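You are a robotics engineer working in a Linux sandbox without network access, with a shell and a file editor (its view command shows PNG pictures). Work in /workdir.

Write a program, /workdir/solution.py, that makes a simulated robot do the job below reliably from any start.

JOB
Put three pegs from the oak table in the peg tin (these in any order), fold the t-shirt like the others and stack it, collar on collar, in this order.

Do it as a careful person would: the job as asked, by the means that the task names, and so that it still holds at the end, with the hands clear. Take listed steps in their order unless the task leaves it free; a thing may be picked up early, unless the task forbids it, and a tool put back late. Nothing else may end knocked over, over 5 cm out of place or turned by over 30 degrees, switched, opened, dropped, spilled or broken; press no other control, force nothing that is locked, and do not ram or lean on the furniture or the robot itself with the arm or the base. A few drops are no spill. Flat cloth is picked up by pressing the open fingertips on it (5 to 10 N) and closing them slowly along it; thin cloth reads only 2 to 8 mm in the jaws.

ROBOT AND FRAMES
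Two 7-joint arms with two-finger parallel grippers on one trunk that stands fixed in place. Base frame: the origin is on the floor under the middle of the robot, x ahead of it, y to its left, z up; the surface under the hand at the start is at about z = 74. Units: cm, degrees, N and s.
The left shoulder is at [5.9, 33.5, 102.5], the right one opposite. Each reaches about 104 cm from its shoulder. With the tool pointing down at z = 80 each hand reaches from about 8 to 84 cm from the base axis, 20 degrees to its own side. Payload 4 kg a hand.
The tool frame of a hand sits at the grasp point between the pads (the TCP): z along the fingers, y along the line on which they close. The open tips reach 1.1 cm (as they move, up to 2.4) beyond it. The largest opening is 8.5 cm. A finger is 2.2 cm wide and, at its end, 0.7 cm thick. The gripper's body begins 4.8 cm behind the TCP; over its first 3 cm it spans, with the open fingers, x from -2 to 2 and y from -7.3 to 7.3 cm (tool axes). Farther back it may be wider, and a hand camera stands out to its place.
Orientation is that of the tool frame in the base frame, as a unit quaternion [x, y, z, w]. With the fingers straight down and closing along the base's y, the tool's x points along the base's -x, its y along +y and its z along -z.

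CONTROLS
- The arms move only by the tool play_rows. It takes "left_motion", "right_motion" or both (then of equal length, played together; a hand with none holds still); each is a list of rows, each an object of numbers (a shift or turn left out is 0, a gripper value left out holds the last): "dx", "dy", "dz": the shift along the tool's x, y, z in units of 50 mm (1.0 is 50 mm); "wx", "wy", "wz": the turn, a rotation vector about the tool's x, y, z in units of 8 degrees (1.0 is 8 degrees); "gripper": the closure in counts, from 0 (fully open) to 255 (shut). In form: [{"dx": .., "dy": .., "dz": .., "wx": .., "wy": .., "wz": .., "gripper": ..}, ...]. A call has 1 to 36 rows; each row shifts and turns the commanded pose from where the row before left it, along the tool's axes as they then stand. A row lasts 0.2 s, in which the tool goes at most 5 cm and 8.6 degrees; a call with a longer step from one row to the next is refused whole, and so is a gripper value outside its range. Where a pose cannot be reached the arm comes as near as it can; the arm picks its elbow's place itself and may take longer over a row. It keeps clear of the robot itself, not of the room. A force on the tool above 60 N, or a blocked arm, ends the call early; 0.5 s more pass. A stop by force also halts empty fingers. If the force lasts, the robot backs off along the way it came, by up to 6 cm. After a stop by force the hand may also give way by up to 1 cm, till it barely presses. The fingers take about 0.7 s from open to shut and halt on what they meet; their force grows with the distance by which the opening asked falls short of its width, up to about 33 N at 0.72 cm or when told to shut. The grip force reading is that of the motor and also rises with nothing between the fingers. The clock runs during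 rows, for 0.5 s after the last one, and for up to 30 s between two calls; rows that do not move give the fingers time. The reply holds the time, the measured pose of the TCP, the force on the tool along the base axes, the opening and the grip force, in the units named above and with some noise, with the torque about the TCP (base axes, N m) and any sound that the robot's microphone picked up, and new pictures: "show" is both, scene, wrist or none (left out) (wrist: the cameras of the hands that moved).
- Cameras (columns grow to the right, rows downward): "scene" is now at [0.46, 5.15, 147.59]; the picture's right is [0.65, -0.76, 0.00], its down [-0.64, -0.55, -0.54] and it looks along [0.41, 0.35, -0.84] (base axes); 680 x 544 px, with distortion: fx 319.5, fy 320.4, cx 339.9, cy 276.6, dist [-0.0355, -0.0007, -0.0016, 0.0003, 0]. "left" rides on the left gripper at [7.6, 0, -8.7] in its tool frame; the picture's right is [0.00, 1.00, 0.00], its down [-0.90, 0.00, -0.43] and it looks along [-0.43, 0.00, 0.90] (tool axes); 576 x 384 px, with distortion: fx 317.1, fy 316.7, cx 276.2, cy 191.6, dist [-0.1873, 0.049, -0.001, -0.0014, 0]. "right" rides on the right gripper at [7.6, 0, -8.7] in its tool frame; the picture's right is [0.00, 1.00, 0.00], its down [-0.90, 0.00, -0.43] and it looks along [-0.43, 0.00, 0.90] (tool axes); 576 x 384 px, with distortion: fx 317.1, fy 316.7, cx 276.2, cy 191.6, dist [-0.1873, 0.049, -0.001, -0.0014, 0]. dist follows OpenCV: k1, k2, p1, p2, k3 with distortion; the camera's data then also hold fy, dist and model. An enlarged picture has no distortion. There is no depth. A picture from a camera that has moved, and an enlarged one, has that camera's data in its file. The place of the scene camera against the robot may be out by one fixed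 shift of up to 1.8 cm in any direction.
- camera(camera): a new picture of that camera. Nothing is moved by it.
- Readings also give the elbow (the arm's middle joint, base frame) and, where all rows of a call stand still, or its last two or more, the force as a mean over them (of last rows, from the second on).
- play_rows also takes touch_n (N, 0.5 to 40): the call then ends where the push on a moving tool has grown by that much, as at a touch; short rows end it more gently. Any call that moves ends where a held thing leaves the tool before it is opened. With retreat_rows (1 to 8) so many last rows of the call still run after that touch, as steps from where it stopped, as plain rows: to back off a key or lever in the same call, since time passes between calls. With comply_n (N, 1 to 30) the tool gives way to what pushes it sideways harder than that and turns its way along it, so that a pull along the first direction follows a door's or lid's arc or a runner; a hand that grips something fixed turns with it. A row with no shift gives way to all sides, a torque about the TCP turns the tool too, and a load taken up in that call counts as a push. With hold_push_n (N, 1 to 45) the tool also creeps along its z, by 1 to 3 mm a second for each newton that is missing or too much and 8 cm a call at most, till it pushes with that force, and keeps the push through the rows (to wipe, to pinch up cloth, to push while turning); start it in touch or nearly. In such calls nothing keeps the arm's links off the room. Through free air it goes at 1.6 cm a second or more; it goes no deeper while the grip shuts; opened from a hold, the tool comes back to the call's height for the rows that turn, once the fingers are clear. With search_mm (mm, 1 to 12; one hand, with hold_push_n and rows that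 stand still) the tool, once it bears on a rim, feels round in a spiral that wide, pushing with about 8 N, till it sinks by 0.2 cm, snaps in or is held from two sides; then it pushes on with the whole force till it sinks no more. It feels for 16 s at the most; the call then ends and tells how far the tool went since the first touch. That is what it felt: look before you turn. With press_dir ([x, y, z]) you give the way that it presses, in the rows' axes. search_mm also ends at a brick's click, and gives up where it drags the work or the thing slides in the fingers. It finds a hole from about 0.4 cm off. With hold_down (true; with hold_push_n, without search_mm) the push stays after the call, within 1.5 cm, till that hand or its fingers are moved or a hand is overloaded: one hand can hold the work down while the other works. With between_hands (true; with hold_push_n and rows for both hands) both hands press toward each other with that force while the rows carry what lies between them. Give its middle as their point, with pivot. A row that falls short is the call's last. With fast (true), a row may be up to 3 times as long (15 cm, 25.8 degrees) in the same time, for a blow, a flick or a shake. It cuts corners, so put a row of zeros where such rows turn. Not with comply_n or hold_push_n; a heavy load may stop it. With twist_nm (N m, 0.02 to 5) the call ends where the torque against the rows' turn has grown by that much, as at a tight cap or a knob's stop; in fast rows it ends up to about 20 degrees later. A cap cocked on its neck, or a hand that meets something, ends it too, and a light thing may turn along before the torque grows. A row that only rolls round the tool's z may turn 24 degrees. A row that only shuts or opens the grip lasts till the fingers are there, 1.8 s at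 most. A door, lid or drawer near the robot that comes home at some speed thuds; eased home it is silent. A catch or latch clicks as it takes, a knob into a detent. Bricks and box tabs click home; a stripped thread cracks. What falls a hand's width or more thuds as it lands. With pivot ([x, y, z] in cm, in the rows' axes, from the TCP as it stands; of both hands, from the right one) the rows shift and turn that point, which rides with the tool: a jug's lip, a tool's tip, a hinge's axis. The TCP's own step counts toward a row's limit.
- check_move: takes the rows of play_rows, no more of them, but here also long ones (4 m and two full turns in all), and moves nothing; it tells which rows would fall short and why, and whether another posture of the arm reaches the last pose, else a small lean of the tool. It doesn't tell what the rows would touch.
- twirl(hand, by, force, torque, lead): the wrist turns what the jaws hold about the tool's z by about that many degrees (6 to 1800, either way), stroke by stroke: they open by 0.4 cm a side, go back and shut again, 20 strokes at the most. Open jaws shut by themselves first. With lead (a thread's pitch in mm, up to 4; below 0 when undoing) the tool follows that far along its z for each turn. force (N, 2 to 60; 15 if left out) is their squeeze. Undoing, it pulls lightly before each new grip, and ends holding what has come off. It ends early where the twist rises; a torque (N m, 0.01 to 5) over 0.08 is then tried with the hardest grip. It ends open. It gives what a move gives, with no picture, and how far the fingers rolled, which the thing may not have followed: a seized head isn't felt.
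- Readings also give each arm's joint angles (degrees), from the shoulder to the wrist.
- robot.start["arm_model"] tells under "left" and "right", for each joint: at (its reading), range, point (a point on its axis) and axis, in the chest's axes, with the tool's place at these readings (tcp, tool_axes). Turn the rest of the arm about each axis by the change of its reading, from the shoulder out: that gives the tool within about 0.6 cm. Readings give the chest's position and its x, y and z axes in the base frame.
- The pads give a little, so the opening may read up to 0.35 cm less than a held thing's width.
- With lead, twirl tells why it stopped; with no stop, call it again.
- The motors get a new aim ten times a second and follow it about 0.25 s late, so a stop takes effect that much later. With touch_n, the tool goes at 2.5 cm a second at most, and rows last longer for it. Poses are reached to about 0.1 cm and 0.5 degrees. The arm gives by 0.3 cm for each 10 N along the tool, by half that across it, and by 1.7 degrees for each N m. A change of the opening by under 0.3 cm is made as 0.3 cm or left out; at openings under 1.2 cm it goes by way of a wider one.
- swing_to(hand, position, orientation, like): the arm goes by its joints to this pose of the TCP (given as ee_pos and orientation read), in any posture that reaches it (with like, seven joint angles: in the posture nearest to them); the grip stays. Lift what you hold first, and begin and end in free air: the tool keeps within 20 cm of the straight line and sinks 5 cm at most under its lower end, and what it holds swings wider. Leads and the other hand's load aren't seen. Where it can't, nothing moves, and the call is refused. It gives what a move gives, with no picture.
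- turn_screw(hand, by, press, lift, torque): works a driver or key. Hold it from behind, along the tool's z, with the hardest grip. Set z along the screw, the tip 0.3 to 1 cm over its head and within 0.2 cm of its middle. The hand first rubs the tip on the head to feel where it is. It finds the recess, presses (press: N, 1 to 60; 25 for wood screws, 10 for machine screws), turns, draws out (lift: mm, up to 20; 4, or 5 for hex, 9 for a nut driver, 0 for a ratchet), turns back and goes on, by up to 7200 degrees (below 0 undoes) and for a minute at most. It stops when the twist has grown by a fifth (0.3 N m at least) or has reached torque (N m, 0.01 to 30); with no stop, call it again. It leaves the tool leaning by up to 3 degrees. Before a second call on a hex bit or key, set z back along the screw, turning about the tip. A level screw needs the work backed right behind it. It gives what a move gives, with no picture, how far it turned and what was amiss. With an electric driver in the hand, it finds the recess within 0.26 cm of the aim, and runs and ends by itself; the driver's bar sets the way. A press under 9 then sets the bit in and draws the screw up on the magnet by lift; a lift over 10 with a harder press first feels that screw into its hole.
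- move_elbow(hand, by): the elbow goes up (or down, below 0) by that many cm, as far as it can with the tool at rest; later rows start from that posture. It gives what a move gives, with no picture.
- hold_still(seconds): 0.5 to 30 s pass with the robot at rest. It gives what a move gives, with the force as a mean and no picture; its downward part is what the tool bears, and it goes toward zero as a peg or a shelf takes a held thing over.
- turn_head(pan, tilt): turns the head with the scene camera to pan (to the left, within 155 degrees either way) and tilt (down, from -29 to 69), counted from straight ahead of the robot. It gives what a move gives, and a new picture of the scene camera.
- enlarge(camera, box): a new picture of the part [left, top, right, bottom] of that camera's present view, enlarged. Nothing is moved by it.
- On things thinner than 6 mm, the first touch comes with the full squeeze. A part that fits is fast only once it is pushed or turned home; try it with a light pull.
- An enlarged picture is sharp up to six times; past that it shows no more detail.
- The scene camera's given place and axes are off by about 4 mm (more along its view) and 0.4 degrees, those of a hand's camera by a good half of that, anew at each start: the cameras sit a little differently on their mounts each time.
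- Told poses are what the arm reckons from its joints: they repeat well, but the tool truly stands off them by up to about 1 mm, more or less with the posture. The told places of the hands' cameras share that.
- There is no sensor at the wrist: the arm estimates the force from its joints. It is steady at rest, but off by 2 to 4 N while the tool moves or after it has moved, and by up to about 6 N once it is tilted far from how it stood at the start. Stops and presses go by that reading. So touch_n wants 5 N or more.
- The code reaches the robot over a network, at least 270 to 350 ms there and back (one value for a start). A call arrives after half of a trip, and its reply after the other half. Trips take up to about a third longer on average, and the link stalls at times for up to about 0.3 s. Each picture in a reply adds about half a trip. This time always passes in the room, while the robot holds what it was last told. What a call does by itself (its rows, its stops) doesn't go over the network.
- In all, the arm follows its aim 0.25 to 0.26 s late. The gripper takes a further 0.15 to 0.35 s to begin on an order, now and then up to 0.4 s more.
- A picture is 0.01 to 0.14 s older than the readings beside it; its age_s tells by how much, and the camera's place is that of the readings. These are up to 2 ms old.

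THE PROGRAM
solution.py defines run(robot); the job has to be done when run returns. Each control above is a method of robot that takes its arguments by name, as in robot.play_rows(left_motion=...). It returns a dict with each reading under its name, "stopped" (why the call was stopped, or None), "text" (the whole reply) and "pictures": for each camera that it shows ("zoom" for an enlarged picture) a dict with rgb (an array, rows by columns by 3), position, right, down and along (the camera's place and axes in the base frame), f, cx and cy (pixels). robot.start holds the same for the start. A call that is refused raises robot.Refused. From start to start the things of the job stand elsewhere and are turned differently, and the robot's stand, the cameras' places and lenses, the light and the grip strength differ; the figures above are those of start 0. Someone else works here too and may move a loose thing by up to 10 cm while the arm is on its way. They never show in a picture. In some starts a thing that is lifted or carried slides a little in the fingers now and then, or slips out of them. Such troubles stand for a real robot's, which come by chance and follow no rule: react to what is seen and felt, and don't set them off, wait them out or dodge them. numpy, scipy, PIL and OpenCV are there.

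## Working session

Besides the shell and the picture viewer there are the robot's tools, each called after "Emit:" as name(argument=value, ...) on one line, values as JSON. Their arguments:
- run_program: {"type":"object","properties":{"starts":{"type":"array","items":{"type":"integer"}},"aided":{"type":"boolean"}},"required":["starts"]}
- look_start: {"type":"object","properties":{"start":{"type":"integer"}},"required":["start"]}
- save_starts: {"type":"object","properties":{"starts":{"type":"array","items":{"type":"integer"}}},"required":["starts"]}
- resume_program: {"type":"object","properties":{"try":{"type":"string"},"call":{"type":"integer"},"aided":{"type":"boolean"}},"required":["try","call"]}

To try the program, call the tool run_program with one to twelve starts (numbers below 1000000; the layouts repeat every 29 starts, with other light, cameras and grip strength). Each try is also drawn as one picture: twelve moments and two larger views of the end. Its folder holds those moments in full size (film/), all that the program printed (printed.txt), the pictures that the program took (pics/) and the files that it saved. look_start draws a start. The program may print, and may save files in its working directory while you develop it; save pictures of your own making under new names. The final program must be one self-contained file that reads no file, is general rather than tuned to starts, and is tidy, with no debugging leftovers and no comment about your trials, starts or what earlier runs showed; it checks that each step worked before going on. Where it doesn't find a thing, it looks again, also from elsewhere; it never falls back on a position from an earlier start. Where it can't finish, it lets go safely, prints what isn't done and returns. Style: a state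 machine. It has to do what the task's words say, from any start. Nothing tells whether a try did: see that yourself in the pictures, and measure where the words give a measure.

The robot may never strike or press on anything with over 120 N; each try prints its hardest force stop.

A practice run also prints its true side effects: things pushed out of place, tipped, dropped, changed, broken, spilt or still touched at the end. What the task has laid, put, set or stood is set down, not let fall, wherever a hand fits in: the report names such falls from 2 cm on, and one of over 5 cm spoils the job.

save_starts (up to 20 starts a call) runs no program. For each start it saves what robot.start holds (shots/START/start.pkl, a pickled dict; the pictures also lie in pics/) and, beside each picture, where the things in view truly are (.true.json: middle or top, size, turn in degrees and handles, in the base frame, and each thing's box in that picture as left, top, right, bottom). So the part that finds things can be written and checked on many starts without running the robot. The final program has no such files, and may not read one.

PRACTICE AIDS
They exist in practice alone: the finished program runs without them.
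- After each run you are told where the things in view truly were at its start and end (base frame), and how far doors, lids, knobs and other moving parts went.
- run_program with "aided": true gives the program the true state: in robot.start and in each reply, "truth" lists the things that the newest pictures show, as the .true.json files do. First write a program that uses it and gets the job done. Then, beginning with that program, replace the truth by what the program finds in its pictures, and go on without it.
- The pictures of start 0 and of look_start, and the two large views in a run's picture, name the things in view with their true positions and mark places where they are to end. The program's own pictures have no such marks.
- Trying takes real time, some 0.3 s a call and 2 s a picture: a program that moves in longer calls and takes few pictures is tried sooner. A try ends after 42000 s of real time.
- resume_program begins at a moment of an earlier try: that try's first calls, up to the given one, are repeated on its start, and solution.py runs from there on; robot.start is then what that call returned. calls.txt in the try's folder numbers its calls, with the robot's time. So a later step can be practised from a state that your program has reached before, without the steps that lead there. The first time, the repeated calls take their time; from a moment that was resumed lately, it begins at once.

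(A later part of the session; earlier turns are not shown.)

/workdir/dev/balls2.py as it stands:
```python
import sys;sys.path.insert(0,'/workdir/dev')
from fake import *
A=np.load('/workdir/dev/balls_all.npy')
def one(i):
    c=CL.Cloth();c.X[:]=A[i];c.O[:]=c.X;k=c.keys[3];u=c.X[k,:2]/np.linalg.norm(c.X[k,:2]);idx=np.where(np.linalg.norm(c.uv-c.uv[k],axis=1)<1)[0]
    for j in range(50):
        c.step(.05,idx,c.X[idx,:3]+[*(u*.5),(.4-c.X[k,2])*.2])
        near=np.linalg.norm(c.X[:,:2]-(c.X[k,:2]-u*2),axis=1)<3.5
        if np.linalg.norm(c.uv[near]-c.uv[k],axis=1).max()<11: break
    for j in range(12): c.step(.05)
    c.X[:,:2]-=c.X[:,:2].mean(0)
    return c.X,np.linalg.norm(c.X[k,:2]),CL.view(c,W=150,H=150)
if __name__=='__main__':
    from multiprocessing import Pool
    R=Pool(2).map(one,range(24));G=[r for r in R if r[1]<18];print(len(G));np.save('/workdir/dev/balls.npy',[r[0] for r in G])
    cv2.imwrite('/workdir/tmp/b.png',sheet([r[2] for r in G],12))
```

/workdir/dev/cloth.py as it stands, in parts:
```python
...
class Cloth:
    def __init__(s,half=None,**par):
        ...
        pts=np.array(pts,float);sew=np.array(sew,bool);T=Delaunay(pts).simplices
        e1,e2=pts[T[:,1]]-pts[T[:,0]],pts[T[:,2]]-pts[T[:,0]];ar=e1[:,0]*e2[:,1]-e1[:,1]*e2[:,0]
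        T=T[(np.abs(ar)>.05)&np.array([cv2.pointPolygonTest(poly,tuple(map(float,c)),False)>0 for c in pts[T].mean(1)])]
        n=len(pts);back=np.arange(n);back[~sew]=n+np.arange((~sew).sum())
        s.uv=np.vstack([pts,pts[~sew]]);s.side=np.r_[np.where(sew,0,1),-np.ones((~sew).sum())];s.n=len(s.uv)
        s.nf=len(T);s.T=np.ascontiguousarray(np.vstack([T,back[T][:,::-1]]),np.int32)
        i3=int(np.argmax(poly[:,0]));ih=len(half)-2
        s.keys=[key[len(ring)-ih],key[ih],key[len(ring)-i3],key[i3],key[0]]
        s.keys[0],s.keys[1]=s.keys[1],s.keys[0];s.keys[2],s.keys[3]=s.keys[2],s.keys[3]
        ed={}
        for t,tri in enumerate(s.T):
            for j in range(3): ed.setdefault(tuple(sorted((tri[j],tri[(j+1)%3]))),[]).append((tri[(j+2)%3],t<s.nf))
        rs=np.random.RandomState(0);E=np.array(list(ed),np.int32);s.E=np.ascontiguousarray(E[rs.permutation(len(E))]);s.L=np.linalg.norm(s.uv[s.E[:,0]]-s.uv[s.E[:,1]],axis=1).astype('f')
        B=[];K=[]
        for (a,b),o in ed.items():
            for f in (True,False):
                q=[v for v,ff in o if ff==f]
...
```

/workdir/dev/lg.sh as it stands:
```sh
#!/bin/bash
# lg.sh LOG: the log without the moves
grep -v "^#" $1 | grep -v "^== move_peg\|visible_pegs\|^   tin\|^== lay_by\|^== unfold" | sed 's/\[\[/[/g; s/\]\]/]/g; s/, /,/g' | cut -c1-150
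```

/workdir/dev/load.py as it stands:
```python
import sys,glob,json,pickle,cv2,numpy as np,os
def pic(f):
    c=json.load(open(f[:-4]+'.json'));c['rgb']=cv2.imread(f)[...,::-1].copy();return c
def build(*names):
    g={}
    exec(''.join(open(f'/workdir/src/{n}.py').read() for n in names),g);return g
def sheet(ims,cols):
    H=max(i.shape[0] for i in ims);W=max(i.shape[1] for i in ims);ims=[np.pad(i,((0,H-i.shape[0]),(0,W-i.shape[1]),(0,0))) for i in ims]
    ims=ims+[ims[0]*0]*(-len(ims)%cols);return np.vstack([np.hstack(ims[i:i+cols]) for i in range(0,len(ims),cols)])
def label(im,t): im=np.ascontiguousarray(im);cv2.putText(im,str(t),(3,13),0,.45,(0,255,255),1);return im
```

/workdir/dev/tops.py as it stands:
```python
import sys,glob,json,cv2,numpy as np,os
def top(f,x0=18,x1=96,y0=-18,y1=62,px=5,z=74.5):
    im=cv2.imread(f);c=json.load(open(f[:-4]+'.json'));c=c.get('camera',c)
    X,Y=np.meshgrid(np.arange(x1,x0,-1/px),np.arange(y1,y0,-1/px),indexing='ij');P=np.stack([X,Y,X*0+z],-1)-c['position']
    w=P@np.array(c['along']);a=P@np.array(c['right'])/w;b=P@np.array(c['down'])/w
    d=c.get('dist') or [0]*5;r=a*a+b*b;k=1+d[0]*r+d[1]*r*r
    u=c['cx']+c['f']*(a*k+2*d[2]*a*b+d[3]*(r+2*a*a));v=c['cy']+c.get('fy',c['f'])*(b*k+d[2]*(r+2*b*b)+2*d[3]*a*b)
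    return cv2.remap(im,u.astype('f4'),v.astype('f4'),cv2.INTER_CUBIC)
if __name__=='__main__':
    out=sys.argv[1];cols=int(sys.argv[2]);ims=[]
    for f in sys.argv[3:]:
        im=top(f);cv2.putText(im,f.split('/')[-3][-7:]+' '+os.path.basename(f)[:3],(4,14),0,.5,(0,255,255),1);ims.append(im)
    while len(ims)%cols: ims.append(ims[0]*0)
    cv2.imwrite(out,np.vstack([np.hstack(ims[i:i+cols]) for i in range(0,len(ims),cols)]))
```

```bash
cd /workdir && for s in 7 17 13 14 16 3; do echo "--- $s"; dev/lg.sh tmp/dry$s/log.txt | grep -v "TRUE\|survey\|calibrate\|face_up" ; done; python3 - <<'E'
import cv2,numpy as np
ims=[cv2.imread(f'/workdir/tmp/dry{s}/film.png') for s in (7,17,13,14,16,3)]
rows=[]
for im in ims:
    t=[im[r*220:(r+1)*220,c*280:(c+1)*280] for r in range(im.shape[0]//220) for c in range(6)]
    t=[cv2.resize(x[10:205,5:275],None,fx=.7,fy=.7,interpolation=cv2.INTER_AREA) for x in t if x.any()][:10]
    rows.append(np.hstack(t+[t[0]*0]*(10-len(t))))
cv2.imwrite('/workdir/tmp/a.png',np.vstack(rows))
E
```

```text
--- 7
   correction [-0.7,-1.1,0.5] table [57.2,0.2]
   hem -> None [0.4,-0.8],None]
== pinch ('l',[61.2,-1.0],18.9,0.0,0.0)
== lay ('cost',0.1,'end',[54.0,46.5],-26.1,1.0],'back',-116.1)
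   hem -> None [0.9,-1.7],None]
== pinch ('l/r',[42.8,28.0],59.7,45.7,0.0)
== lay ('cost',0.7,'end',[68.0,18.5],89.7,1.0],'back',179.7)
   hem -> None [1.1,-0.6],None]
== pinch ('l/r',[52.2,25.5],40.0,49.1,0.0)
== lay ('cost',0.6,'end',[36.5,25.5],70.0,1.0],'back',-20.0)
   hem -> None [0.8,0.1],None]
== pinch ('r/l',[48.0,4.6],-177.1,39.0,0.1)
== lay ('cost',1.2,'end',[50.5,-6.0],-162.1,1.0],'back',-252.1)
   hem -> None [0.5,-1.0],None]
== pinch ('r/l',[52.5,16.1],-42.8,45.6,0.3)
== lay ('cost',1.8,'end',[64.5,22.0],-57.8,1.0],'back',-147.8)
   hem -> None [1.0,-0.1],None]
== pinch ('l',[38.0,-1.0],-34.5,0.0,0.0)
== lay ('cost',0.1,'end',[47.0,46.5],-19.5,1.0],'back',-109.5)
   hem -> None [1.3,-1.3],None]
== pinch ('l/r',[43.1,21.8],78.6,53.5,0.1)
== lay ('cost',0.7,'end',[68.0,18.5],93.6,1.0],'back',183.6)
   hem -> None [0.7,-1.7],None]
== pinch ('l/r',[54.2,30.1],50.8,40.4,0.0)
== lay ('cost',0.6,'end',[36.5,25.5],65.8,1.0],'back',-24.2)
   hem -> [69.4,6.1],158.4,17.1,-0.8] [0.1,-1.6],None]
   collar -> None [0.1,-1.6],[0.9,40.4]
== pinch ('r/l',[68.2,7.0],-111.8,29.6,0.4)
== lay ('cost',8.2,'end',[50.5,-6.0],-156.8,1.0],'back',-246.8)
   hem -> [49.9,-7.3],114.0,17.3,0.9] [0.3,-0.6],None]
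   collar -> [30.8,36.7],114.3] [0.3,-0.6],[0.4,48.0]
== pinch ('l/r',[50.1,17.5],114.6,41.5,0.2)
== lay ('cost',7.5,'end',[55.0,18.6],111.6,1.0],'back',201.6)
--- 17
== recover
   correction [-1.1,0.7,-0.6] table [62.5,1.2]
   hem -> None [1.6,-2.3],None]
== pinch ('l',[53.0,24.2],216.4,0.0,0.0)
== lay ('cost',0.2,'end',[43.5,50.0],171.4,1.0],'back',261.4)
   hem -> None [1.5,-3.8],None]
== pinch ('l/r',[43.0,25.4],87.4,48.8,0.1)
== lay ('cost',0.8,'end',[47.0,25.5],42.4,1.0],'back',-47.6)
   hem -> [70.0,0.2],133.1,17.3,-0.2] [0.1,-0.2],None]
== pinch ('r/l',[69.0,1.4],-137.3,31.3,0.8)
== lay ('cost',2.7,'end',[33.0,4.5],-77.3,1.0],'back',12.7)
   hem -> [32.3,3.7],11.2,16.8,3.2] [0.2,-1.5],None]
   collar -> [77.8,14.2],13.9] [0.2,-1.5],[0.4,46.7]
== pinch ('l/r',[51.3,18.3],11.6,40.0,0.1)
== lay ('cost',1.5,'end',[50.9,20.2],11.6,1.0],'back',-78.4)
== fold_second_side
== pinch ('l/r',[54.8,2.2],14.1,41.0,0.1)
== lay ('cost',1.0,'end',[55.0,1.8],14.1,1.0],'back',104.1)
== fold_onto_pile
== pinch ('l/r',[50.0,10.7],103.3,12.0,0.5)
== lay ('cost',2.3,'end',[49.0,-22.8],77.8,5.3],'back',-12.2)
== check_stack
--- 13
   correction [-0.3,0.2,0.0] table [57.2,1.5]
   hem -> None [1.1,-0.1],None]
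== pinch ('l',[64.0,14.2],108.0,0.0,0.0)
!! pinch: a pinch came up empty
!! lay_by_end: a pinch came up empty
!! unfold: a pinch came up empty
== recover
   hem -> None [1.2,-3.2],None]
== pinch ('l',[64.0,14.2],108.0,0.0,0.0)
!! pinch: a pinch came up empty
!! lay_by_end: a pinch came up empty
!! unfold: a pinch came up empty
== recover
   hem -> None [1.4,-0.1],None]
== pinch ('l',[64.0,14.2],108.1,0.0,0.0)
!! pinch: a pinch came up empty
!! lay_by_end: a pinch came up empty
!! unfold: a pinch came up empty
== recover
   hem -> None [1.3,-2.6],None]
== pinch ('l',[64.0,14.2],108.0,0.0,0.0)
!! pinch: a pinch came up empty
!! lay_by_end: a pinch came up empty
!! unfold: a pinch came up empty
== recover
   hem -> None [1.4,-0.4],None]
== pinch ('l',[64.0,14.2],108.1,0.0,0.0)
!! pinch: a pinch came up empty
!! lay_by_end: a pinch came up empty
!! unfold: a pinch came up empty
== recover
   hem -> None [1.1,-2.3],None]
== pinch ('l',[64.0,14.2],108.0,0.0,0.0)
!! pinch: a pinch came up empty
!! lay_by_end: a pinch came up empty
!! unfold: a pinch came up empty
== recover
   hem -> None [1.2,-2.9],None]
== pinch ('l',[64.0,14.2],108.0,0.0,0.0)
!! pinch: a pinch came up empty
!! lay_by_end: a pinch came up empty
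!! unfold: a pinch came up empty
== recover
   hem -> None [1.2,-3.4],None]
== pinch ('l',[64.0,14.2],108.0,0.0,0.0)
!! pinch: a pinch came up empty
!! lay_by_end: a pinch came up empty
!! unfold: a pinch came up empty
== recover
   hem -> None [1.1,-1.6],None]
== pinch ('l',[64.0,14.2],108.0,0.0,0.0)
!! pinch: a pinch came up empty
!! lay_by_end: a pinch came up empty
!! unfold: a pinch came up empty
== recover
   hem -> None [1.3,-3.0],None]
== pinch ('l',[64.0,14.2],108.1,0.0,0.0)
!! pinch: a pinch came up empty
!! lay_by_end: a pinch came up empty
!! unfold: a pinch came up empty
== recover
--- 14
   correction [0.6,-1.2,-1.2] table [57.5,-3.5]
   hem -> None [1.5,-1.6],None]
== pinch ('l',[67.5,12.0],91.1,0.0,0.1)
== lay ('cost',0.2,'end',[57.5,43.0],151.1,1.0],'back',241.1)
   hem -> None [1.2,-2.4],None]
== pinch ('l/r',[49.0,27.2],54.8,41.3,0.0)
!! pinch: a pinch came up empty
!! lay_by_pair: a pinch came up empty
!! unfold: a pinch came up empty
== recover
   hem -> None [1.3,-2.1],None]
== pinch ('l',[63.8,32.5],121.3,0.0,0.0)
== lay ('cost',0.1,'end',[57.5,43.0],151.3,1.0],'back',241.3)
   hem -> None [1.2,-1.5],None]
== pinch ('l/r',[43.0,22.6],54.9,54.4,0.0)
== lay ('cost',0.6,'end',[64.5,15.0],84.9,1.0],'back',174.9)
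!! lay: force
!! lay_by_pair: force
!! unfold: force
== recover
!! recover: force
--- 16
   correction [1.5,1.7,-0.4] table [59.5,-2.2]
   hem -> None [1.1,-3.7],None]
== pinch ('l',[53.8,-5.2],6.0,0.0,0.0)
== lay ('cost',0.1,'end',[54.0,43.0],-24.0,1.0],'back',-114.0)
   hem -> None [1.2,-2.4],None]
== pinch ('l/r',[46.8,19.8],71.0,48.4,0.1)
== lay ('cost',0.6,'end',[40.0,15.0],56.0,1.0],'back',-34.0)
   hem -> None [1.0,-0.6],None]
== pinch ('l/r',[58.5,13.0],99.9,47.6,0.2)
== lay ('cost',0.8,'end',[68.0,8.0],69.9,1.0],'back',159.9)
   hem -> [59.7,31.2],247.7,18.5,-1.0] [0.2,-1.0],None]
   collar -> None [0.2,-1.0],[0.6,35.9]
== pinch ('r/l',[47.1,1.4],-47.7,41.5,0.1)
== lay ('cost',1.0,'end',[68.0,11.5],-62.7,1.0],'back',-152.7)
   hem -> [44.8,21.8],300.1,15.9,-7.5] [0.4,-1.7],None]
   collar -> None [0.4,-1.7],[0.4,44.0]
== pinch ('l/r',[44.9,19.5],31.7,28.5,0.0)
== lay ('cost',1.9,'end',[33.0,8.0],76.7,1.0],'back',-13.3)
   hem -> [31.5,8.0],350.8,16.2,-3.1] [0.1,-1.8],None]
   collar -> None [0.1,-1.8],[1.0,45.6]
== pinch ('l/r',[33.4,7.4],78.5,28.8,0.3)
== lay ('cost',2.0,'end',[36.5,-2.5],108.5,1.0],'back',18.5)
   hem -> [36.3,-2.7],17.7,16.2,1.3] [0.2,-1.7],None]
   collar -> None [0.2,-1.7],[0.8,42.7]
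== pinch ('l/r',[37.8,-1.9],108.6,28.2,0.1)
== lay ('cost',1.8,'end',[36.5,-2.5],108.6,1.0],'back',18.6)
   hem -> None [0.7,-4.6],None]
== pinch ('l/r',[72.4,9.5],109.9,15.4,1.2)
== lay ('cost',3.4,'end',[71.5,8.0],94.9,1.0],'back',184.9)
     ['left hand out of reach row 10 q=[-173.  -44.  -92.   91.  -56.   75.   75.] p=[ 47.  65. 101.]']
!! unfold: a hand fell short
== recover
     ['left hand out of reach row 0 q=[-173.  -43.  -94.   89.  -55.   75.   74.] p=[ 48.  65. 102.]']
!! unfold: a hand fell short
== recover
     ['left hand out of reach row 0 q=[-173.  -51.  -84.   88.  -63.   85.   78.] p=[ 49.  64. 102.]']
!! unfold: a hand fell short
== recover
     ['left hand out of reach row 0 q=[-173.  -41.  -93.   89.  -53.   75.   70.] p=[ 47.  66. 104.]']
!! unfold: a hand fell short
== recover
     ['left hand out of reach row 0 q=[-173.  -43.  -92.   86.  -54.   78.   71.] p=[ 48.  65. 104.]']
!! unfold: a hand fell short
== recover
     ['left hand out of reach row 0 q=[-173.  -41.  -94.   84.  -52.   78.   70.] p=[ 49.  64. 105.]']
!! unfold: a hand fell short
== recover
     ['left hand out of reach row 0 q=[-173.  -49.  -83.   83.  -61.   88.   75.] p=[ 50.  64. 105.]']
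!! unfold: a hand fell short
== recover
     ['left hand out of reach row 0 q=[-173.  -40.  -92.   84.  -51.   78.   67.] p=[ 48.  65. 106.]']
!! unfold: a hand fell short
== recover
     ['left hand out of reach row 0 q=[-173.  -41.  -92.   82.  -52.   81.   68.] p=[ 49.  65. 107.]']
!! unfold: a hand fell short
== recover
     ['left hand out of reach row 0 q=[-173.  -40.  -94.   80.  -51.   81.   67.] p=[ 50.  64. 107.]']
!! unfold: a hand fell short
== recover
     ['left hand out of reach row 0 q=[-173.  -48.  -82.   78.  -61.   91.   72.] p=[ 51.  63. 108.]']
!! unfold: a hand fell short
== recover
     ['left hand out of reach row 0 q=[-173.  -46.  -85.   77.  -59.   91.   71.] p=[ 51.  63. 108.]']
!! unfold: a hand fell short
== recover
     ['left hand out of reach row 0 q=[-173.  -39.  -92.   80.  -50.   82.   65.] p=[ 49.  65. 108.]']
!! unfold: a hand fell short
== recover
     ['left hand out of reach row 0 q=[-173.  -40.  -91.   77.  -51.   84.   66.] p=[ 50.  64. 109.]']
!! unfold: a hand fell short
== recover
     ['left hand out of reach row 0 q=[-173.  -39.  -94.   75.  -49.   84.   64.] p=[ 51.  63. 110.]']
!! unfold: a hand fell short
== recover
     ['left hand out of reach row 0 q=[-173.  -46.  -82.   74.  -60.   94.   70.] p=[ 52.  63. 110.]']
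!! unfold: a hand fell short
== recover
     ['left hand out of reach row 0 q=[-173.  -45.  -84.   73.  -59.   94.   69.] p=[ 52.  62. 110.]']
!! unfold: a hand fell short
== recover
     ['left hand out of reach row 0 q=[-173.  -39.  -92.   76.  -49.   85.   63.] p=[ 49.  64. 110.]']
!! unfold: a hand fell short
== recover
     ['left hand out of reach row 0 q=[-173.  -39.  -92.   74.  -50.   87.   63.] p=[ 50.  63. 111.]']
!! unfold: a hand fell short
== recover
     ['left hand out of reach row 0 q=[-173.  -38.  -94.   72.  -48.   87.   62.] p=[ 51.  63. 112.]']
!! unfold: a hand fell short
== recover
     ['left hand out of reach row 0 q=[-173.  -45.  -81.   70.  -60.   96.   68.] p=[ 52.  62. 112.]']
!! unfold: a hand fell short
== recover
     ['left hand out of reach row 0 q=[-173.  -45.  -83.   69.  -59.   97.   67.] p=[ 52.  61. 112.]']
!! unfold: a hand fell short
== recover
     ['left hand out of reach row 0 q=[-173.  -38.  -92.   73.  -48.   88.   61.] p=[ 50.  63. 112.]']
!! unfold: a hand fell short
== recover
     ['left hand out of reach row 0 q=[-173.  -38.  -91.   71.  -49.   89.   61.] p=[ 51.  63. 113.]']
!! unfold: a hand fell short
== recover
     ['left hand out of reach row 0 q=[-173.  -37.  -95.   69.  -47.   89.   60.] p=[ 52.  62. 114.]']
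!! unfold: a hand fell short
== recover
     ['left hand out of reach row 0 q=[-173.  -44.  -81.   67.  -59.   99.   66.] p=[ 52.  61. 114.]']
!! unfold: a hand fell short
== recover
     ['left hand out of reach row 0 q=[-173.  -44.  -83.   66.  -58.   99.   65.] p=[ 53.  61. 114.]']
!! unfold: a hand fell short
== recover
     ['left hand out of reach row 1 q=[-173.  -42.  -80.   74.  -56.   92.   63.] p=[ 48.  65. 114.]']
!! unfold: a hand fell short
== recover
     ['left hand out of reach row 0 q=[-173.  -42.  -80.   69.  -57.   95.   62.] p=[ 50.  64. 116.]']
!! unfold: a hand fell short
== recover
     ['left hand out of reach row 0 q=[-173.  -32.  -92.   74.  -45.   84.   55.] p=[ 47.  66. 116.]']
!! unfold: a hand fell short
== recover
     ['left hand out of reach row 0 q=[-173.  -31.  -92.   76.  -43.   81.   53.] p=[ 45.  67. 116.]']
!! unfold: a hand fell short
== recover
     ['left hand out of reach row 0 q=[-173.  -33.  -92.   68.  -44.   88.   53.] p=[ 48.  65. 118.]']
!! unfold: a hand fell short
== recover
     ['left hand out of reach row 0 q=[-173.  -31.  -91.   72.  -43.   85.   52.] p=[ 46.  66. 117.]']
!! unfold: a hand fell short
== recover
     ['left hand out of reach row 0 q=[-173.  -28.  -93.   73.  -40.   82.   49.] p=[ 45.  67. 118.]']
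!! unfold: a hand fell short
== recover
     ['left hand out of reach row 0 q=[-173.  -28.  -92.   74.  -40.   82.   48.] p=[ 44.  68. 118.]']
!! unfold: a hand fell short
== recover
     ['left hand out of reach row 0 q=[-173.  -32.  -84.   74.  -48.   86.   53.] p=[ 44.  68. 118.]']
!! unfold: a hand fell short
== recover
     ['left hand out of reach row 0 q=[-173.  -32.  -85.   74.  -47.   86.   52.] p=[ 44.  67. 118.]']
!! unfold: a hand fell short
== recover
     ['left hand out of reach row 0 q=[-173.  -28.  -92.   73.  -39.   82.   46.] p=[ 43.  68. 119.]']
!! unfold: a hand fell short
== recover
     ['left hand out of reach row 0 q=[-173.  -31.  -84.   74.  -47.   87.   51.] p=[ 44.  68. 119.]']
!! unfold: a hand fell short
== recover
     ['left hand out of reach row 0 q=[-173.  -34.  -79.   73.  -49.   89.   51.] p=[ 43.  68. 119.]']
!! unfold: a hand fell short
== recover
     ['left hand out of reach row 0 q=[-173.  -32.  -82.   73.  -48.   88.   50.] p=[ 43.  68. 120.]']
!! unfold: a hand fell short
== recover
     ['left hand out of reach row 0 q=[-173.  -32.  -82.   71.  -48.   89.   50.] p=[ 44.  67. 120.]']
!! unfold: a hand fell short
== recover
     ['left hand out of reach row 0 q=[-173.  -32.  -82.   70.  -49.   91.   50.] p=[ 45.  67. 121.]']
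!! unfold: a hand fell short
== recover
     ['left hand out of reach row 0 q=[-173.  -32.  -81.   68.  -50.   92.   50.] p=[ 45.  66. 122.]']
!! unfold: a hand fell short
== recover
     ['left hand out of reach row 0 q=[-173.  -33.  -81.   67.  -51.   93.   50.] p=[ 46.  66. 122.]']
!! unfold: a hand fell short
== recover
     ['left hand out of reach row 0 q=[-173.  -34.  -79.   65.  -53.   96.   50.] p=[ 47.  65. 123.]']
!! unfold: a hand fell short
== recover
     ['left hand out of reach row 0 q=[-173.  -24.  -98.   63.  -36.   88.   41.] p=[ 47.  64. 124.]']
!! unfold: a hand fell short
== recover
     ['left hand out of reach row 1 q=[-173.  -24.  -93.   73.  -36.   81.   41.] p=[ 42.  69. 120.]']
!! unfold: a hand fell short
== recover
     ['left hand out of reach row 0 q=[-173.  -25.  -92.   71.  -38.   83.   42.] p=[ 43.  68. 121.]']
!! unfold: a hand fell short
== recover
     ['left hand out of reach row 0 q=[-173.  -25.  -92.   69.  -38.   84.   42.] p=[ 44.  68. 122.]']
!! unfold: a hand fell short
== recover
     ['left hand out of reach row 0 q=[-173.  -25.  -93.   66.  -38.   86.   41.] p=[ 45.  67. 123.]']
!! unfold: a hand fell short
== recover
     ['left hand out of reach row 0 q=[-173.  -25.  -94.   63.  -38.   88.   41.] p=[ 46.  66. 125.]']
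!! unfold: a hand fell short
== recover
     ['left hand out of reach row 1 q=[-173.  -22.  -94.   73.  -33.   80.   38.] p=[ 41.  69. 121.]']
!! unfold: a hand fell short
== recover
     ['left hand out of reach row 0 q=[-173.  -22.  -94.   69.  -34.   82.   38.] p=[ 42.  68. 123.]']
!! unfold: a hand fell short
== recover
     ['left hand out of reach row 0 q=[-173.  -23.  -94.   65.  -35.   85.   38.] p=[ 44.  67. 125.]']
!! unfold: a hand fell short
== recover
     ['left hand out of reach row 1 q=[-173.  -20.  -94.   73.  -32.   79.   36.] p=[ 40.  70. 122.]']
!! unfold: a hand fell short
== recover
--- 3
   correction [0.2,0.8,1.5] table [65.0,22.5]
   hem -> None [0.4,-0.1],None]
== pinch ('l',[48.0,42.5],230.7,0.0,0.0)
== lay ('cost',0.2,'end',[36.5,64.0],185.7,1.0],'back',275.7)
   hem -> None [1.2,-1.0],None]
== pinch ('l/r',[34.0,40.1],82.1,51.2,0.0)
== lay ('cost',1.2,'end',[36.5,29.0],67.1,1.0],'back',-22.9)
   hem -> None [1.5,-0.1],None]
== pinch ('l/r',[52.8,36.8],114.1,34.7,0.5)
!! pinch: a pinch came up empty
!! lay_by_pair: a pinch came up empty
!! unfold: a pinch came up empty
== recover
   hem -> None [1.5,-0.1],None]
== pinch ('l',[29.2,8.0],-41.2,0.0,0.0)
== lay ('cost',0.1,'end',[33.0,8.0],-26.2,1.0],'back',63.8)
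   hem -> None [1.3,-0.9],None]
== pinch ('r/l',[45.4,28.8],-123.3,50.0,0.0)
== lay ('cost',0.3,'end',[40.0,32.5],-93.3,1.0],'back',-3.3)
   hem -> None [0.8,0.4],None]
== pinch ('r/l',[53.9,14.2],-162.0,33.2,0.1)
== lay ('cost',2.3,'end',[54.0,43.0],-177.0,1.0],'back',-87.0)
   hem -> None [0.7,-1.1],None]
== pinch ('l/r',[64.6,24.1],77.8,43.1,0.1)
== lay ('cost',0.7,'end',[33.0,29.0],77.8,1.0],'back',-12.2)
   hem -> None [0.7,-2.4],None]
== pinch ('r/l',[50.8,12.6],-169.8,42.1,0.1)
== lay ('cost',2.5,'end',[57.5,1.0],-154.8,1.0],'back',-244.8)
!! lay: force
!! lay_by_pair: force
!! unfold: force
== recover
!! recover: force[ WARN:0@0.019] global loadsave.cpp:275 findDecoder imread_('/workdir/tmp/dry13/film.png'): can't open/read file: check file path/integrity
Traceback (most recent call last):
  File "<stdin>", line 5, in <module>
AttributeError: 'NoneType' object has no attribute 'shape'
```

```bash
cd /workdir && cat > dev/films.py <<'E'
import cv2,numpy as np,sys
rows=[]
for s in sys.argv[1:]:
    im=cv2.imread(f'/workdir/tmp/dry{s}/film.png')
    if im is None: continue
    t=[im[r*220:(r+1)*220,c*280:(c+1)*280] for r in range(im.shape[0]//220) for c in range(6)]
    t=[cv2.resize(x[10:205,5:275],None,fx=.7,fy=.7,interpolation=cv2.INTER_AREA) for x in t if x.any()][:10]
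    cv2.putText(t[0],s,(3,14),0,.5,(0,0,0),2)
    rows.append(np.hstack(t+[t[0]*0]*(10-len(t))))
cv2.imwrite('/workdir/tmp/a.png',np.vstack(rows))
E
cat > dev/lg.sh <<'E'
#!/bin/bash
# lg.sh LOG: the log without the moves
grep -v "^#" $1 | grep -v "^== move_peg\|visible_pegs\|^   tin\|^== unfold\|survey\|^== calib\|face_up\|^== recover\|^!! lay\|^!! pinch" | sed 's/\[\[/[/g; s/\]\]/]/g; s/, /,/g; s/^== lay_by_\([a-z]*\).*/BY \1/; s/== //; s/'"'"'//g' | cut -c1-150 | tr -s ' ' | tr '\n' ' ' | sed 's/ TRUE/\nTRUE/g' | uniq | head -${2:-14} | cut -c1-330; echo
E
python3 dev/films.py 7 17 14 16 3
```

```text
(no output)
```

View /workdir/tmp/a.png

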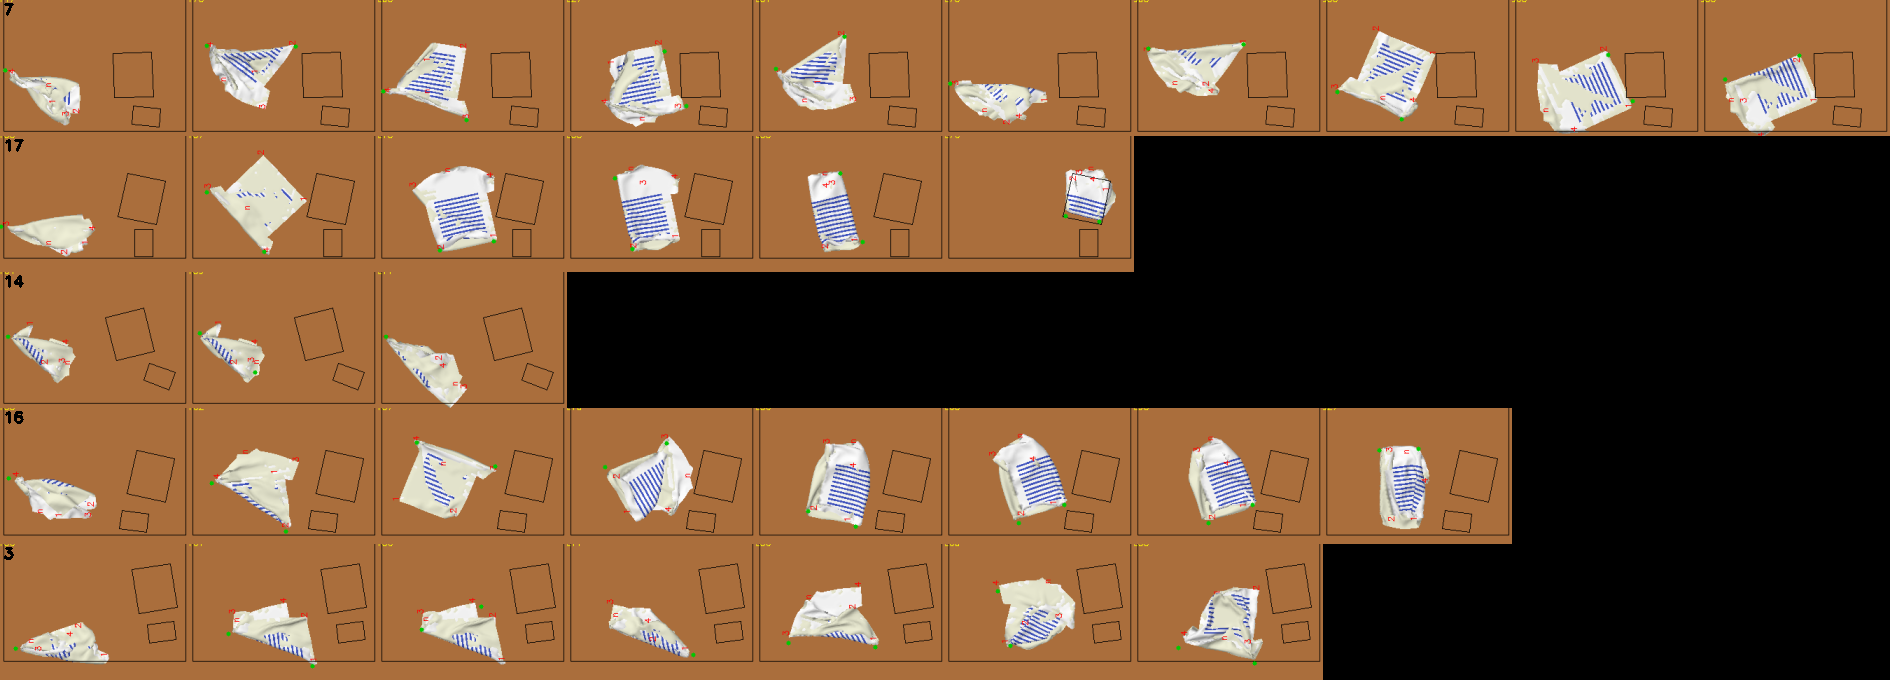

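```bash
cd /workdir && for d in runs/008*; do echo $d; grep "SHIRT [ABDE]\|^blue" $d/log.txt | sed 's/ open.*//; s/, 7[0-9]\.[0-9]\]/]/g; s/, /,/g' | head -8; done
```

```text
runs/008_start16
  SHIRT A [[45.7,7.3],[50.9,-1.7],[45.4,-4.0],[45.9,45.8]] [38.3,22.4]
  SHIRT B43 [[51.7,12.2],[73.2,-4.0],[71.4,-4.6],[72.6,44.3]] [64.8,21.4]
  SHIRT B14 [[71.7,0.9],[45.1,-3.4],[33.3,32.5],[70.2,39.4]] [60.1,42.0]
blue 0.0
  SHIRT D [[79.8,32.2],[79.4,8.2],[46.9,6.9],[43.1,37.8]] [35.3,27.2]
blue 0.0
  SHIRT E [[79.6,32.3],[79.3,8.1],[46.7,6.9],[42.8,44.4]] [34.9,28.5]
  SHIRT E [[75.6,26.5],[74.6,0.4],[42.4,-2.6],[43.9,43.8]] [31.1,19.1]
runs/008_start17
  SHIRT A [[42.0,7.0],[49.6,-5.2],[49.1,-5.2],[46.5,44.9]] [42.9,19.2]
  SHIRT B42 [[51.8,13.4],[74.5,-4.3],[74.4,-4.9],[75.0,45.0]] [78.0,20.7]
  SHIRT B14 [[78.8,0.8],[47.6,-5.5],[44.9,28.9],[72.8,39.6]] [57.3,41.9]
blue 0.0
  SHIRT D [[83.6,36.7],[81.2,6.1],[50.5,0.2],[45.7,44.2]] [36.5,20.6]
blue 0.0
  SHIRT E [[83.4,38.2],[80.1,7.6],[47.6,1.1],[48.0,48.3]] [35.8,25.2]
  SHIRT E [[83.1,34.9],[75.9,4.7],[43.5,2.9],[48.3,48.5]] [34.4,26.2]
runs/008_start19
  SHIRT A [[43.2,7.8],[52.1,-1.6],[49.7,-5.1],[46.9,44.5]] [49.7,18.5]
  SHIRT B43 [[50.3,12.8],[73.7,-5.0],[72.2,-5.2],[72.0,44.5]] [78.2,19.8]
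  SHIRT B14 [[75.7,1.2],[43.4,-5.4],[39.7,28.2],[72.6,38.5]] [51.5,42.1]
blue 0.0
  SHIRT D [[79.1,34.8],[78.1,4.9],[47.2,2.0],[42.0,40.7]] [33.5,20.3]
blue 0.0
  SHIRT E [[80.3,36.0],[76.7,5.3],[44.6,4.2],[43.6,45.0]] [33.0,26.4]
  SHIRT E [[77.5,32.5],[73.2,2.4],[41.1,0.6],[42.3,41.2]] [30.3,22.9]
runs/008_start20
  SHIRT A [[46.6,6.9],[45.6,-6.1],[50.7,-5.5],[47.4,44.4]] [46.1,17.1]
  SHIRT B42 [[52.7,13.8],[72.6,-8.6],[39.6,9.4],[70.6,48.8]] [49.8,36.0]
  SHIRT B34 [[41.7,38.2],[40.0,3.2],[71.8,-5.5],[74.2,46.0]] [65.1,20.7]
blue 0.09195402298850575
  SHIRT D [[79.9,32.4],[74.8,2.3],[40.0,-3.0],[42.7,44.4]] [32.8,23.1]
blue 0.0
  SHIRT E [[81.2,32.5],[73.7,1.9],[37.6,0.0],[48.6,47.5]] [35.6,28.2]
runs/008_start21
  SHIRT A [[47.5,8.5],[48.8,-3.5],[50.9,-4.9],[47.7,45.3]] [42.4,18.4]
  SHIRT B43 [[63.2,40.3,0.8],[73.8,53.0,0.1],[70.9,48.5,0.1],[82.1,42.7,0.7]] [63.1,44.1,2.8]
runs/008_start7
  SHIRT A [[44.4,8.3],[43.7,-3.2],[52.4,-1.2],[47.5,44.5]] [51.3,19.4]
  SHIRT B42 [[53.5,13.5],[71.5,-9.8],[42.4,11.3],[69.2,46.9]] [54.6,37.0]
  SHIRT B34 [[41.2,38.0],[41.1,3.2],[75.3,-3.8],[74.6,47.4]] [65.8,22.2]
blue 0.0019817677368212444
  SHIRT D [[75.6,37.2],[74.8,2.6],[45.8,-3.1],[43.5,40.4]] [35.7,22.2]
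blue 0.0
  SHIRT E [[74.5,39.9],[70.1,5.6],[41.4,1.6],[43.2,46.5]] [33.7,29.1]
  SHIRT E [[73.0,36.1],[64.9,2.7],[35.0,1.4],[43.2,45.7]] [31.9,29.2]
```

```bash
cd /workdir && export OMP_NUM_THREADS=1 OPENBLAS_NUM_THREADS=1; python3 - <<'E'
s=open('dev/cloth.py').read()
s=s.replace("s.keys[0],s.keys[1]=s.keys[1],s.keys[0];s.keys[2],s.keys[3]=s.keys[2],s.keys[3]","s.keys[2],s.keys[3]=s.keys[3],s.keys[2]")
open('dev/cloth.py','w').write(s)
E
(python3 dev/balls2.py > tmp/balls.log 2>&1 &) ; cat dev/t_shirt.py; cat dev/seq.py
```

```text
from load import *
globals().update(build('arms','view','scene','shirt'))
from fake import TABLES,things
def draw(S,sh,extra=()):
    im=S.plan[...,::-1].astype('u1').copy();im[abs(sh.field)<.15]=(0,200,0);P=lambda p:tuple(((p-PLAN[0,0])/CELL)[::-1].round().astype(int).tolist())
    for p,c in extra:
        for q in np.reshape(p,(-1,2)): cv2.circle(im,P(q),2,c,-1)
    x,y=P(sh.centre);return np.pad(im,((150,150),(150,150),(0,0)))[y+20:y+280,x+20:x+280][::-1,::-1]
def get(v,s,h=.4):
    tb=np.add(TABLES[s%29],[36,-50.]);S=Scene(v,tb);pile=S.pile();m=S.white&~(depth(S.covered(pile,PILE_SIZE,PILE_HEIGHT))>-2) if pile else S.white
    return S,Shirt(S,pieces(m,100)[0],h)
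if __name__=='__main__':
    out=[]
    for s in range(29):
        f=glob.glob(f'runs/005_start{s}/pics/*scene.png');v=View(pic(sorted(f)[-1]) if f else pickle.load(open(f'shots/{s}/start.pkl','rb'))['pictures']['scene'])
        t=[t for t in things(s) if t['name']=='white t-shirt'][0]
        S=Scene(v,np.add(TABLES[s],[36,-50.]));m=[p for p in pieces(S.white,100) if sample(p,t['centre'])]
        if m: out.append((s,float(length(Shirt(S,m[0],.4).peak()-t['own_corners'][3][:2]).round(1))))
    print(out);ims=[]
    for s in (19,20,16,17,7):
        for i,f in enumerate(sorted(glob.glob(f'runs/008_start{s}/pics/*zoom.png'))[:7]):
            S,sh=get(View(pic(f)),s);hem=sh.hem();col=sh.collar(hem) if hem else None
            print(s,i,round(sh.area),'stripes',len(sh.stripes)//16,'hem',np.round(sh.hem_miss,2),hem and np.round(hem[2:],1),hem and np.round(sh.collar_miss,2))
            if i in(3,4): ims.append(label(draw(S,sh,([(hem_points(hem,21),(0,0,255))] if hem else [])+([(placed([[0,0],[-5,9],[-5,-9]],*col),(255,0,0))] if col else [])),(s,i)))
    cv2.imwrite('tmp/a.png',sheet(ims,5))
"""Top views of the zoom pictures of runs, one row a run, with the true corners."""
from load import *
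from tops import top
def row(d,n0,n1,px=3.4,box=(16,96,-20,62)):
    ims=[]
    for f in sorted(glob.glob(d+'/st*.pkl')):
        s=pickle.load(open(f,'rb'))
        if 'zoom' not in s['pictures']: continue
        c=s['pictures']['zoom'];x0,x1,y0,y1=box
        X,Y=np.meshgrid(np.arange(x1,x0,-1/px),np.arange(y1,y0,-1/px),indexing='ij');P=np.stack([X,Y,X*0+74.5],-1)-c['position'];w=P@c['along']
        im=cv2.remap(c['rgb'][...,::-1].copy(),(c['cx']+c['f']*(P@c['right'])/w).astype('f4'),(c['cy']+c['f']*(P@c['down'])/w).astype('f4'),cv2.INTER_AREA)
        for t in s.get('truth',[]):
            if t['name']=='white t-shirt':
                for k,p in zip('1234n',t['own_corners']+[t['neck']]): cv2.putText(im,k,(int((y1-p[1])*px)-4,int((x1-p[0])*px)+4),0,.45,(0,0,255),1)
        ims.append(label(im,d[-7:]+' '+f[-7:-4]))
    ims=ims[n0:n1];return ims+[ims[0]*0]*(n1-n0-len(ims))
if __name__=='__main__':
    n0,n1=int(sys.argv[1]),int(sys.argv[2]);cv2.imwrite('tmp/a.png',sheet(sum((row(d,n0,n1) for d in sys.argv[3:]),[]),n1-n0))
```

```bash
cd /workdir && export OMP_NUM_THREADS=1 OPENBLAS_NUM_THREADS=1; python3 dev/t_shirt.py 2>&1 | tail -35 | awk '$2>=2 && $2<=5' | cut -c1-110; python3 dev/seq.py 1 6 runs/008_start16 runs/008_start17 runs/008_start20
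```

```text
19 2 835 stripes 63 hem [0.84 0.12] None None
19 3 1554 stripes 0 hem [ 0.12 -0.92] [17.5 -1.5] [ 0.44 46.36]
19 4 1635 stripes 0 hem [ 0.3  -1.42] [16.9  0.4] [ 0.24 47.47]
19 5 1678 stripes 0 hem [ 0.22 -1.17] [17.4 -1.7] [ 0.24 47.82]
20 2 1256 stripes 48 hem [ 1.21 -1.12] None None
20 3 1388 stripes 172 hem [ 0.14 -0.77] [17.8  2.5] [ 0.94 39.38]
20 4 1732 stripes 0 hem [ 0.32 -1.32] [17.2 -1.8] [ 0.44 49.16]
20 5 1736 stripes 0 hem [ 0.24 -1.32] [17.6 -3.8] [ 0.49 47.88]
16 2 758 stripes 29 hem [ 1.38 -0.62] None None
16 3 1570 stripes 0 hem [ 0.97 -4.67] None None
16 4 1340 stripes 0 hem [ 1.26 -0.92] None None
16 5 1447 stripes 0 hem [ 0.45 -2.07] None None
17 2 870 stripes 31 hem [1.03 0.22] None None
17 3 1591 stripes 0 hem [ 0.19 -0.92] [17.6  0.3] [ 0.44 47.49]
17 4 1702 stripes 2 hem [ 0.23 -1.12] [17.4  4.5] [ 0.19 48.72]
17 5 1760 stripes 1 hem [ 0.25 -1.12] [17.6  2.8] [ 0.23 48.82]
7 2 1104 stripes 47 hem [ 0.97 -3.82] None None
7 3 1358 stripes 161 hem [ 0.08 -0.58] [17.5  1.2] [ 0.97 39.02]
7 4 1620 stripes 0 hem [ 0.1  -0.77] [17.4 -3.4] [ 0.2  46.07]
7 5 1639 stripes 0 hem [ 0.09 -0.92] [17.6 -2.6] [ 0.24 46.01]
```

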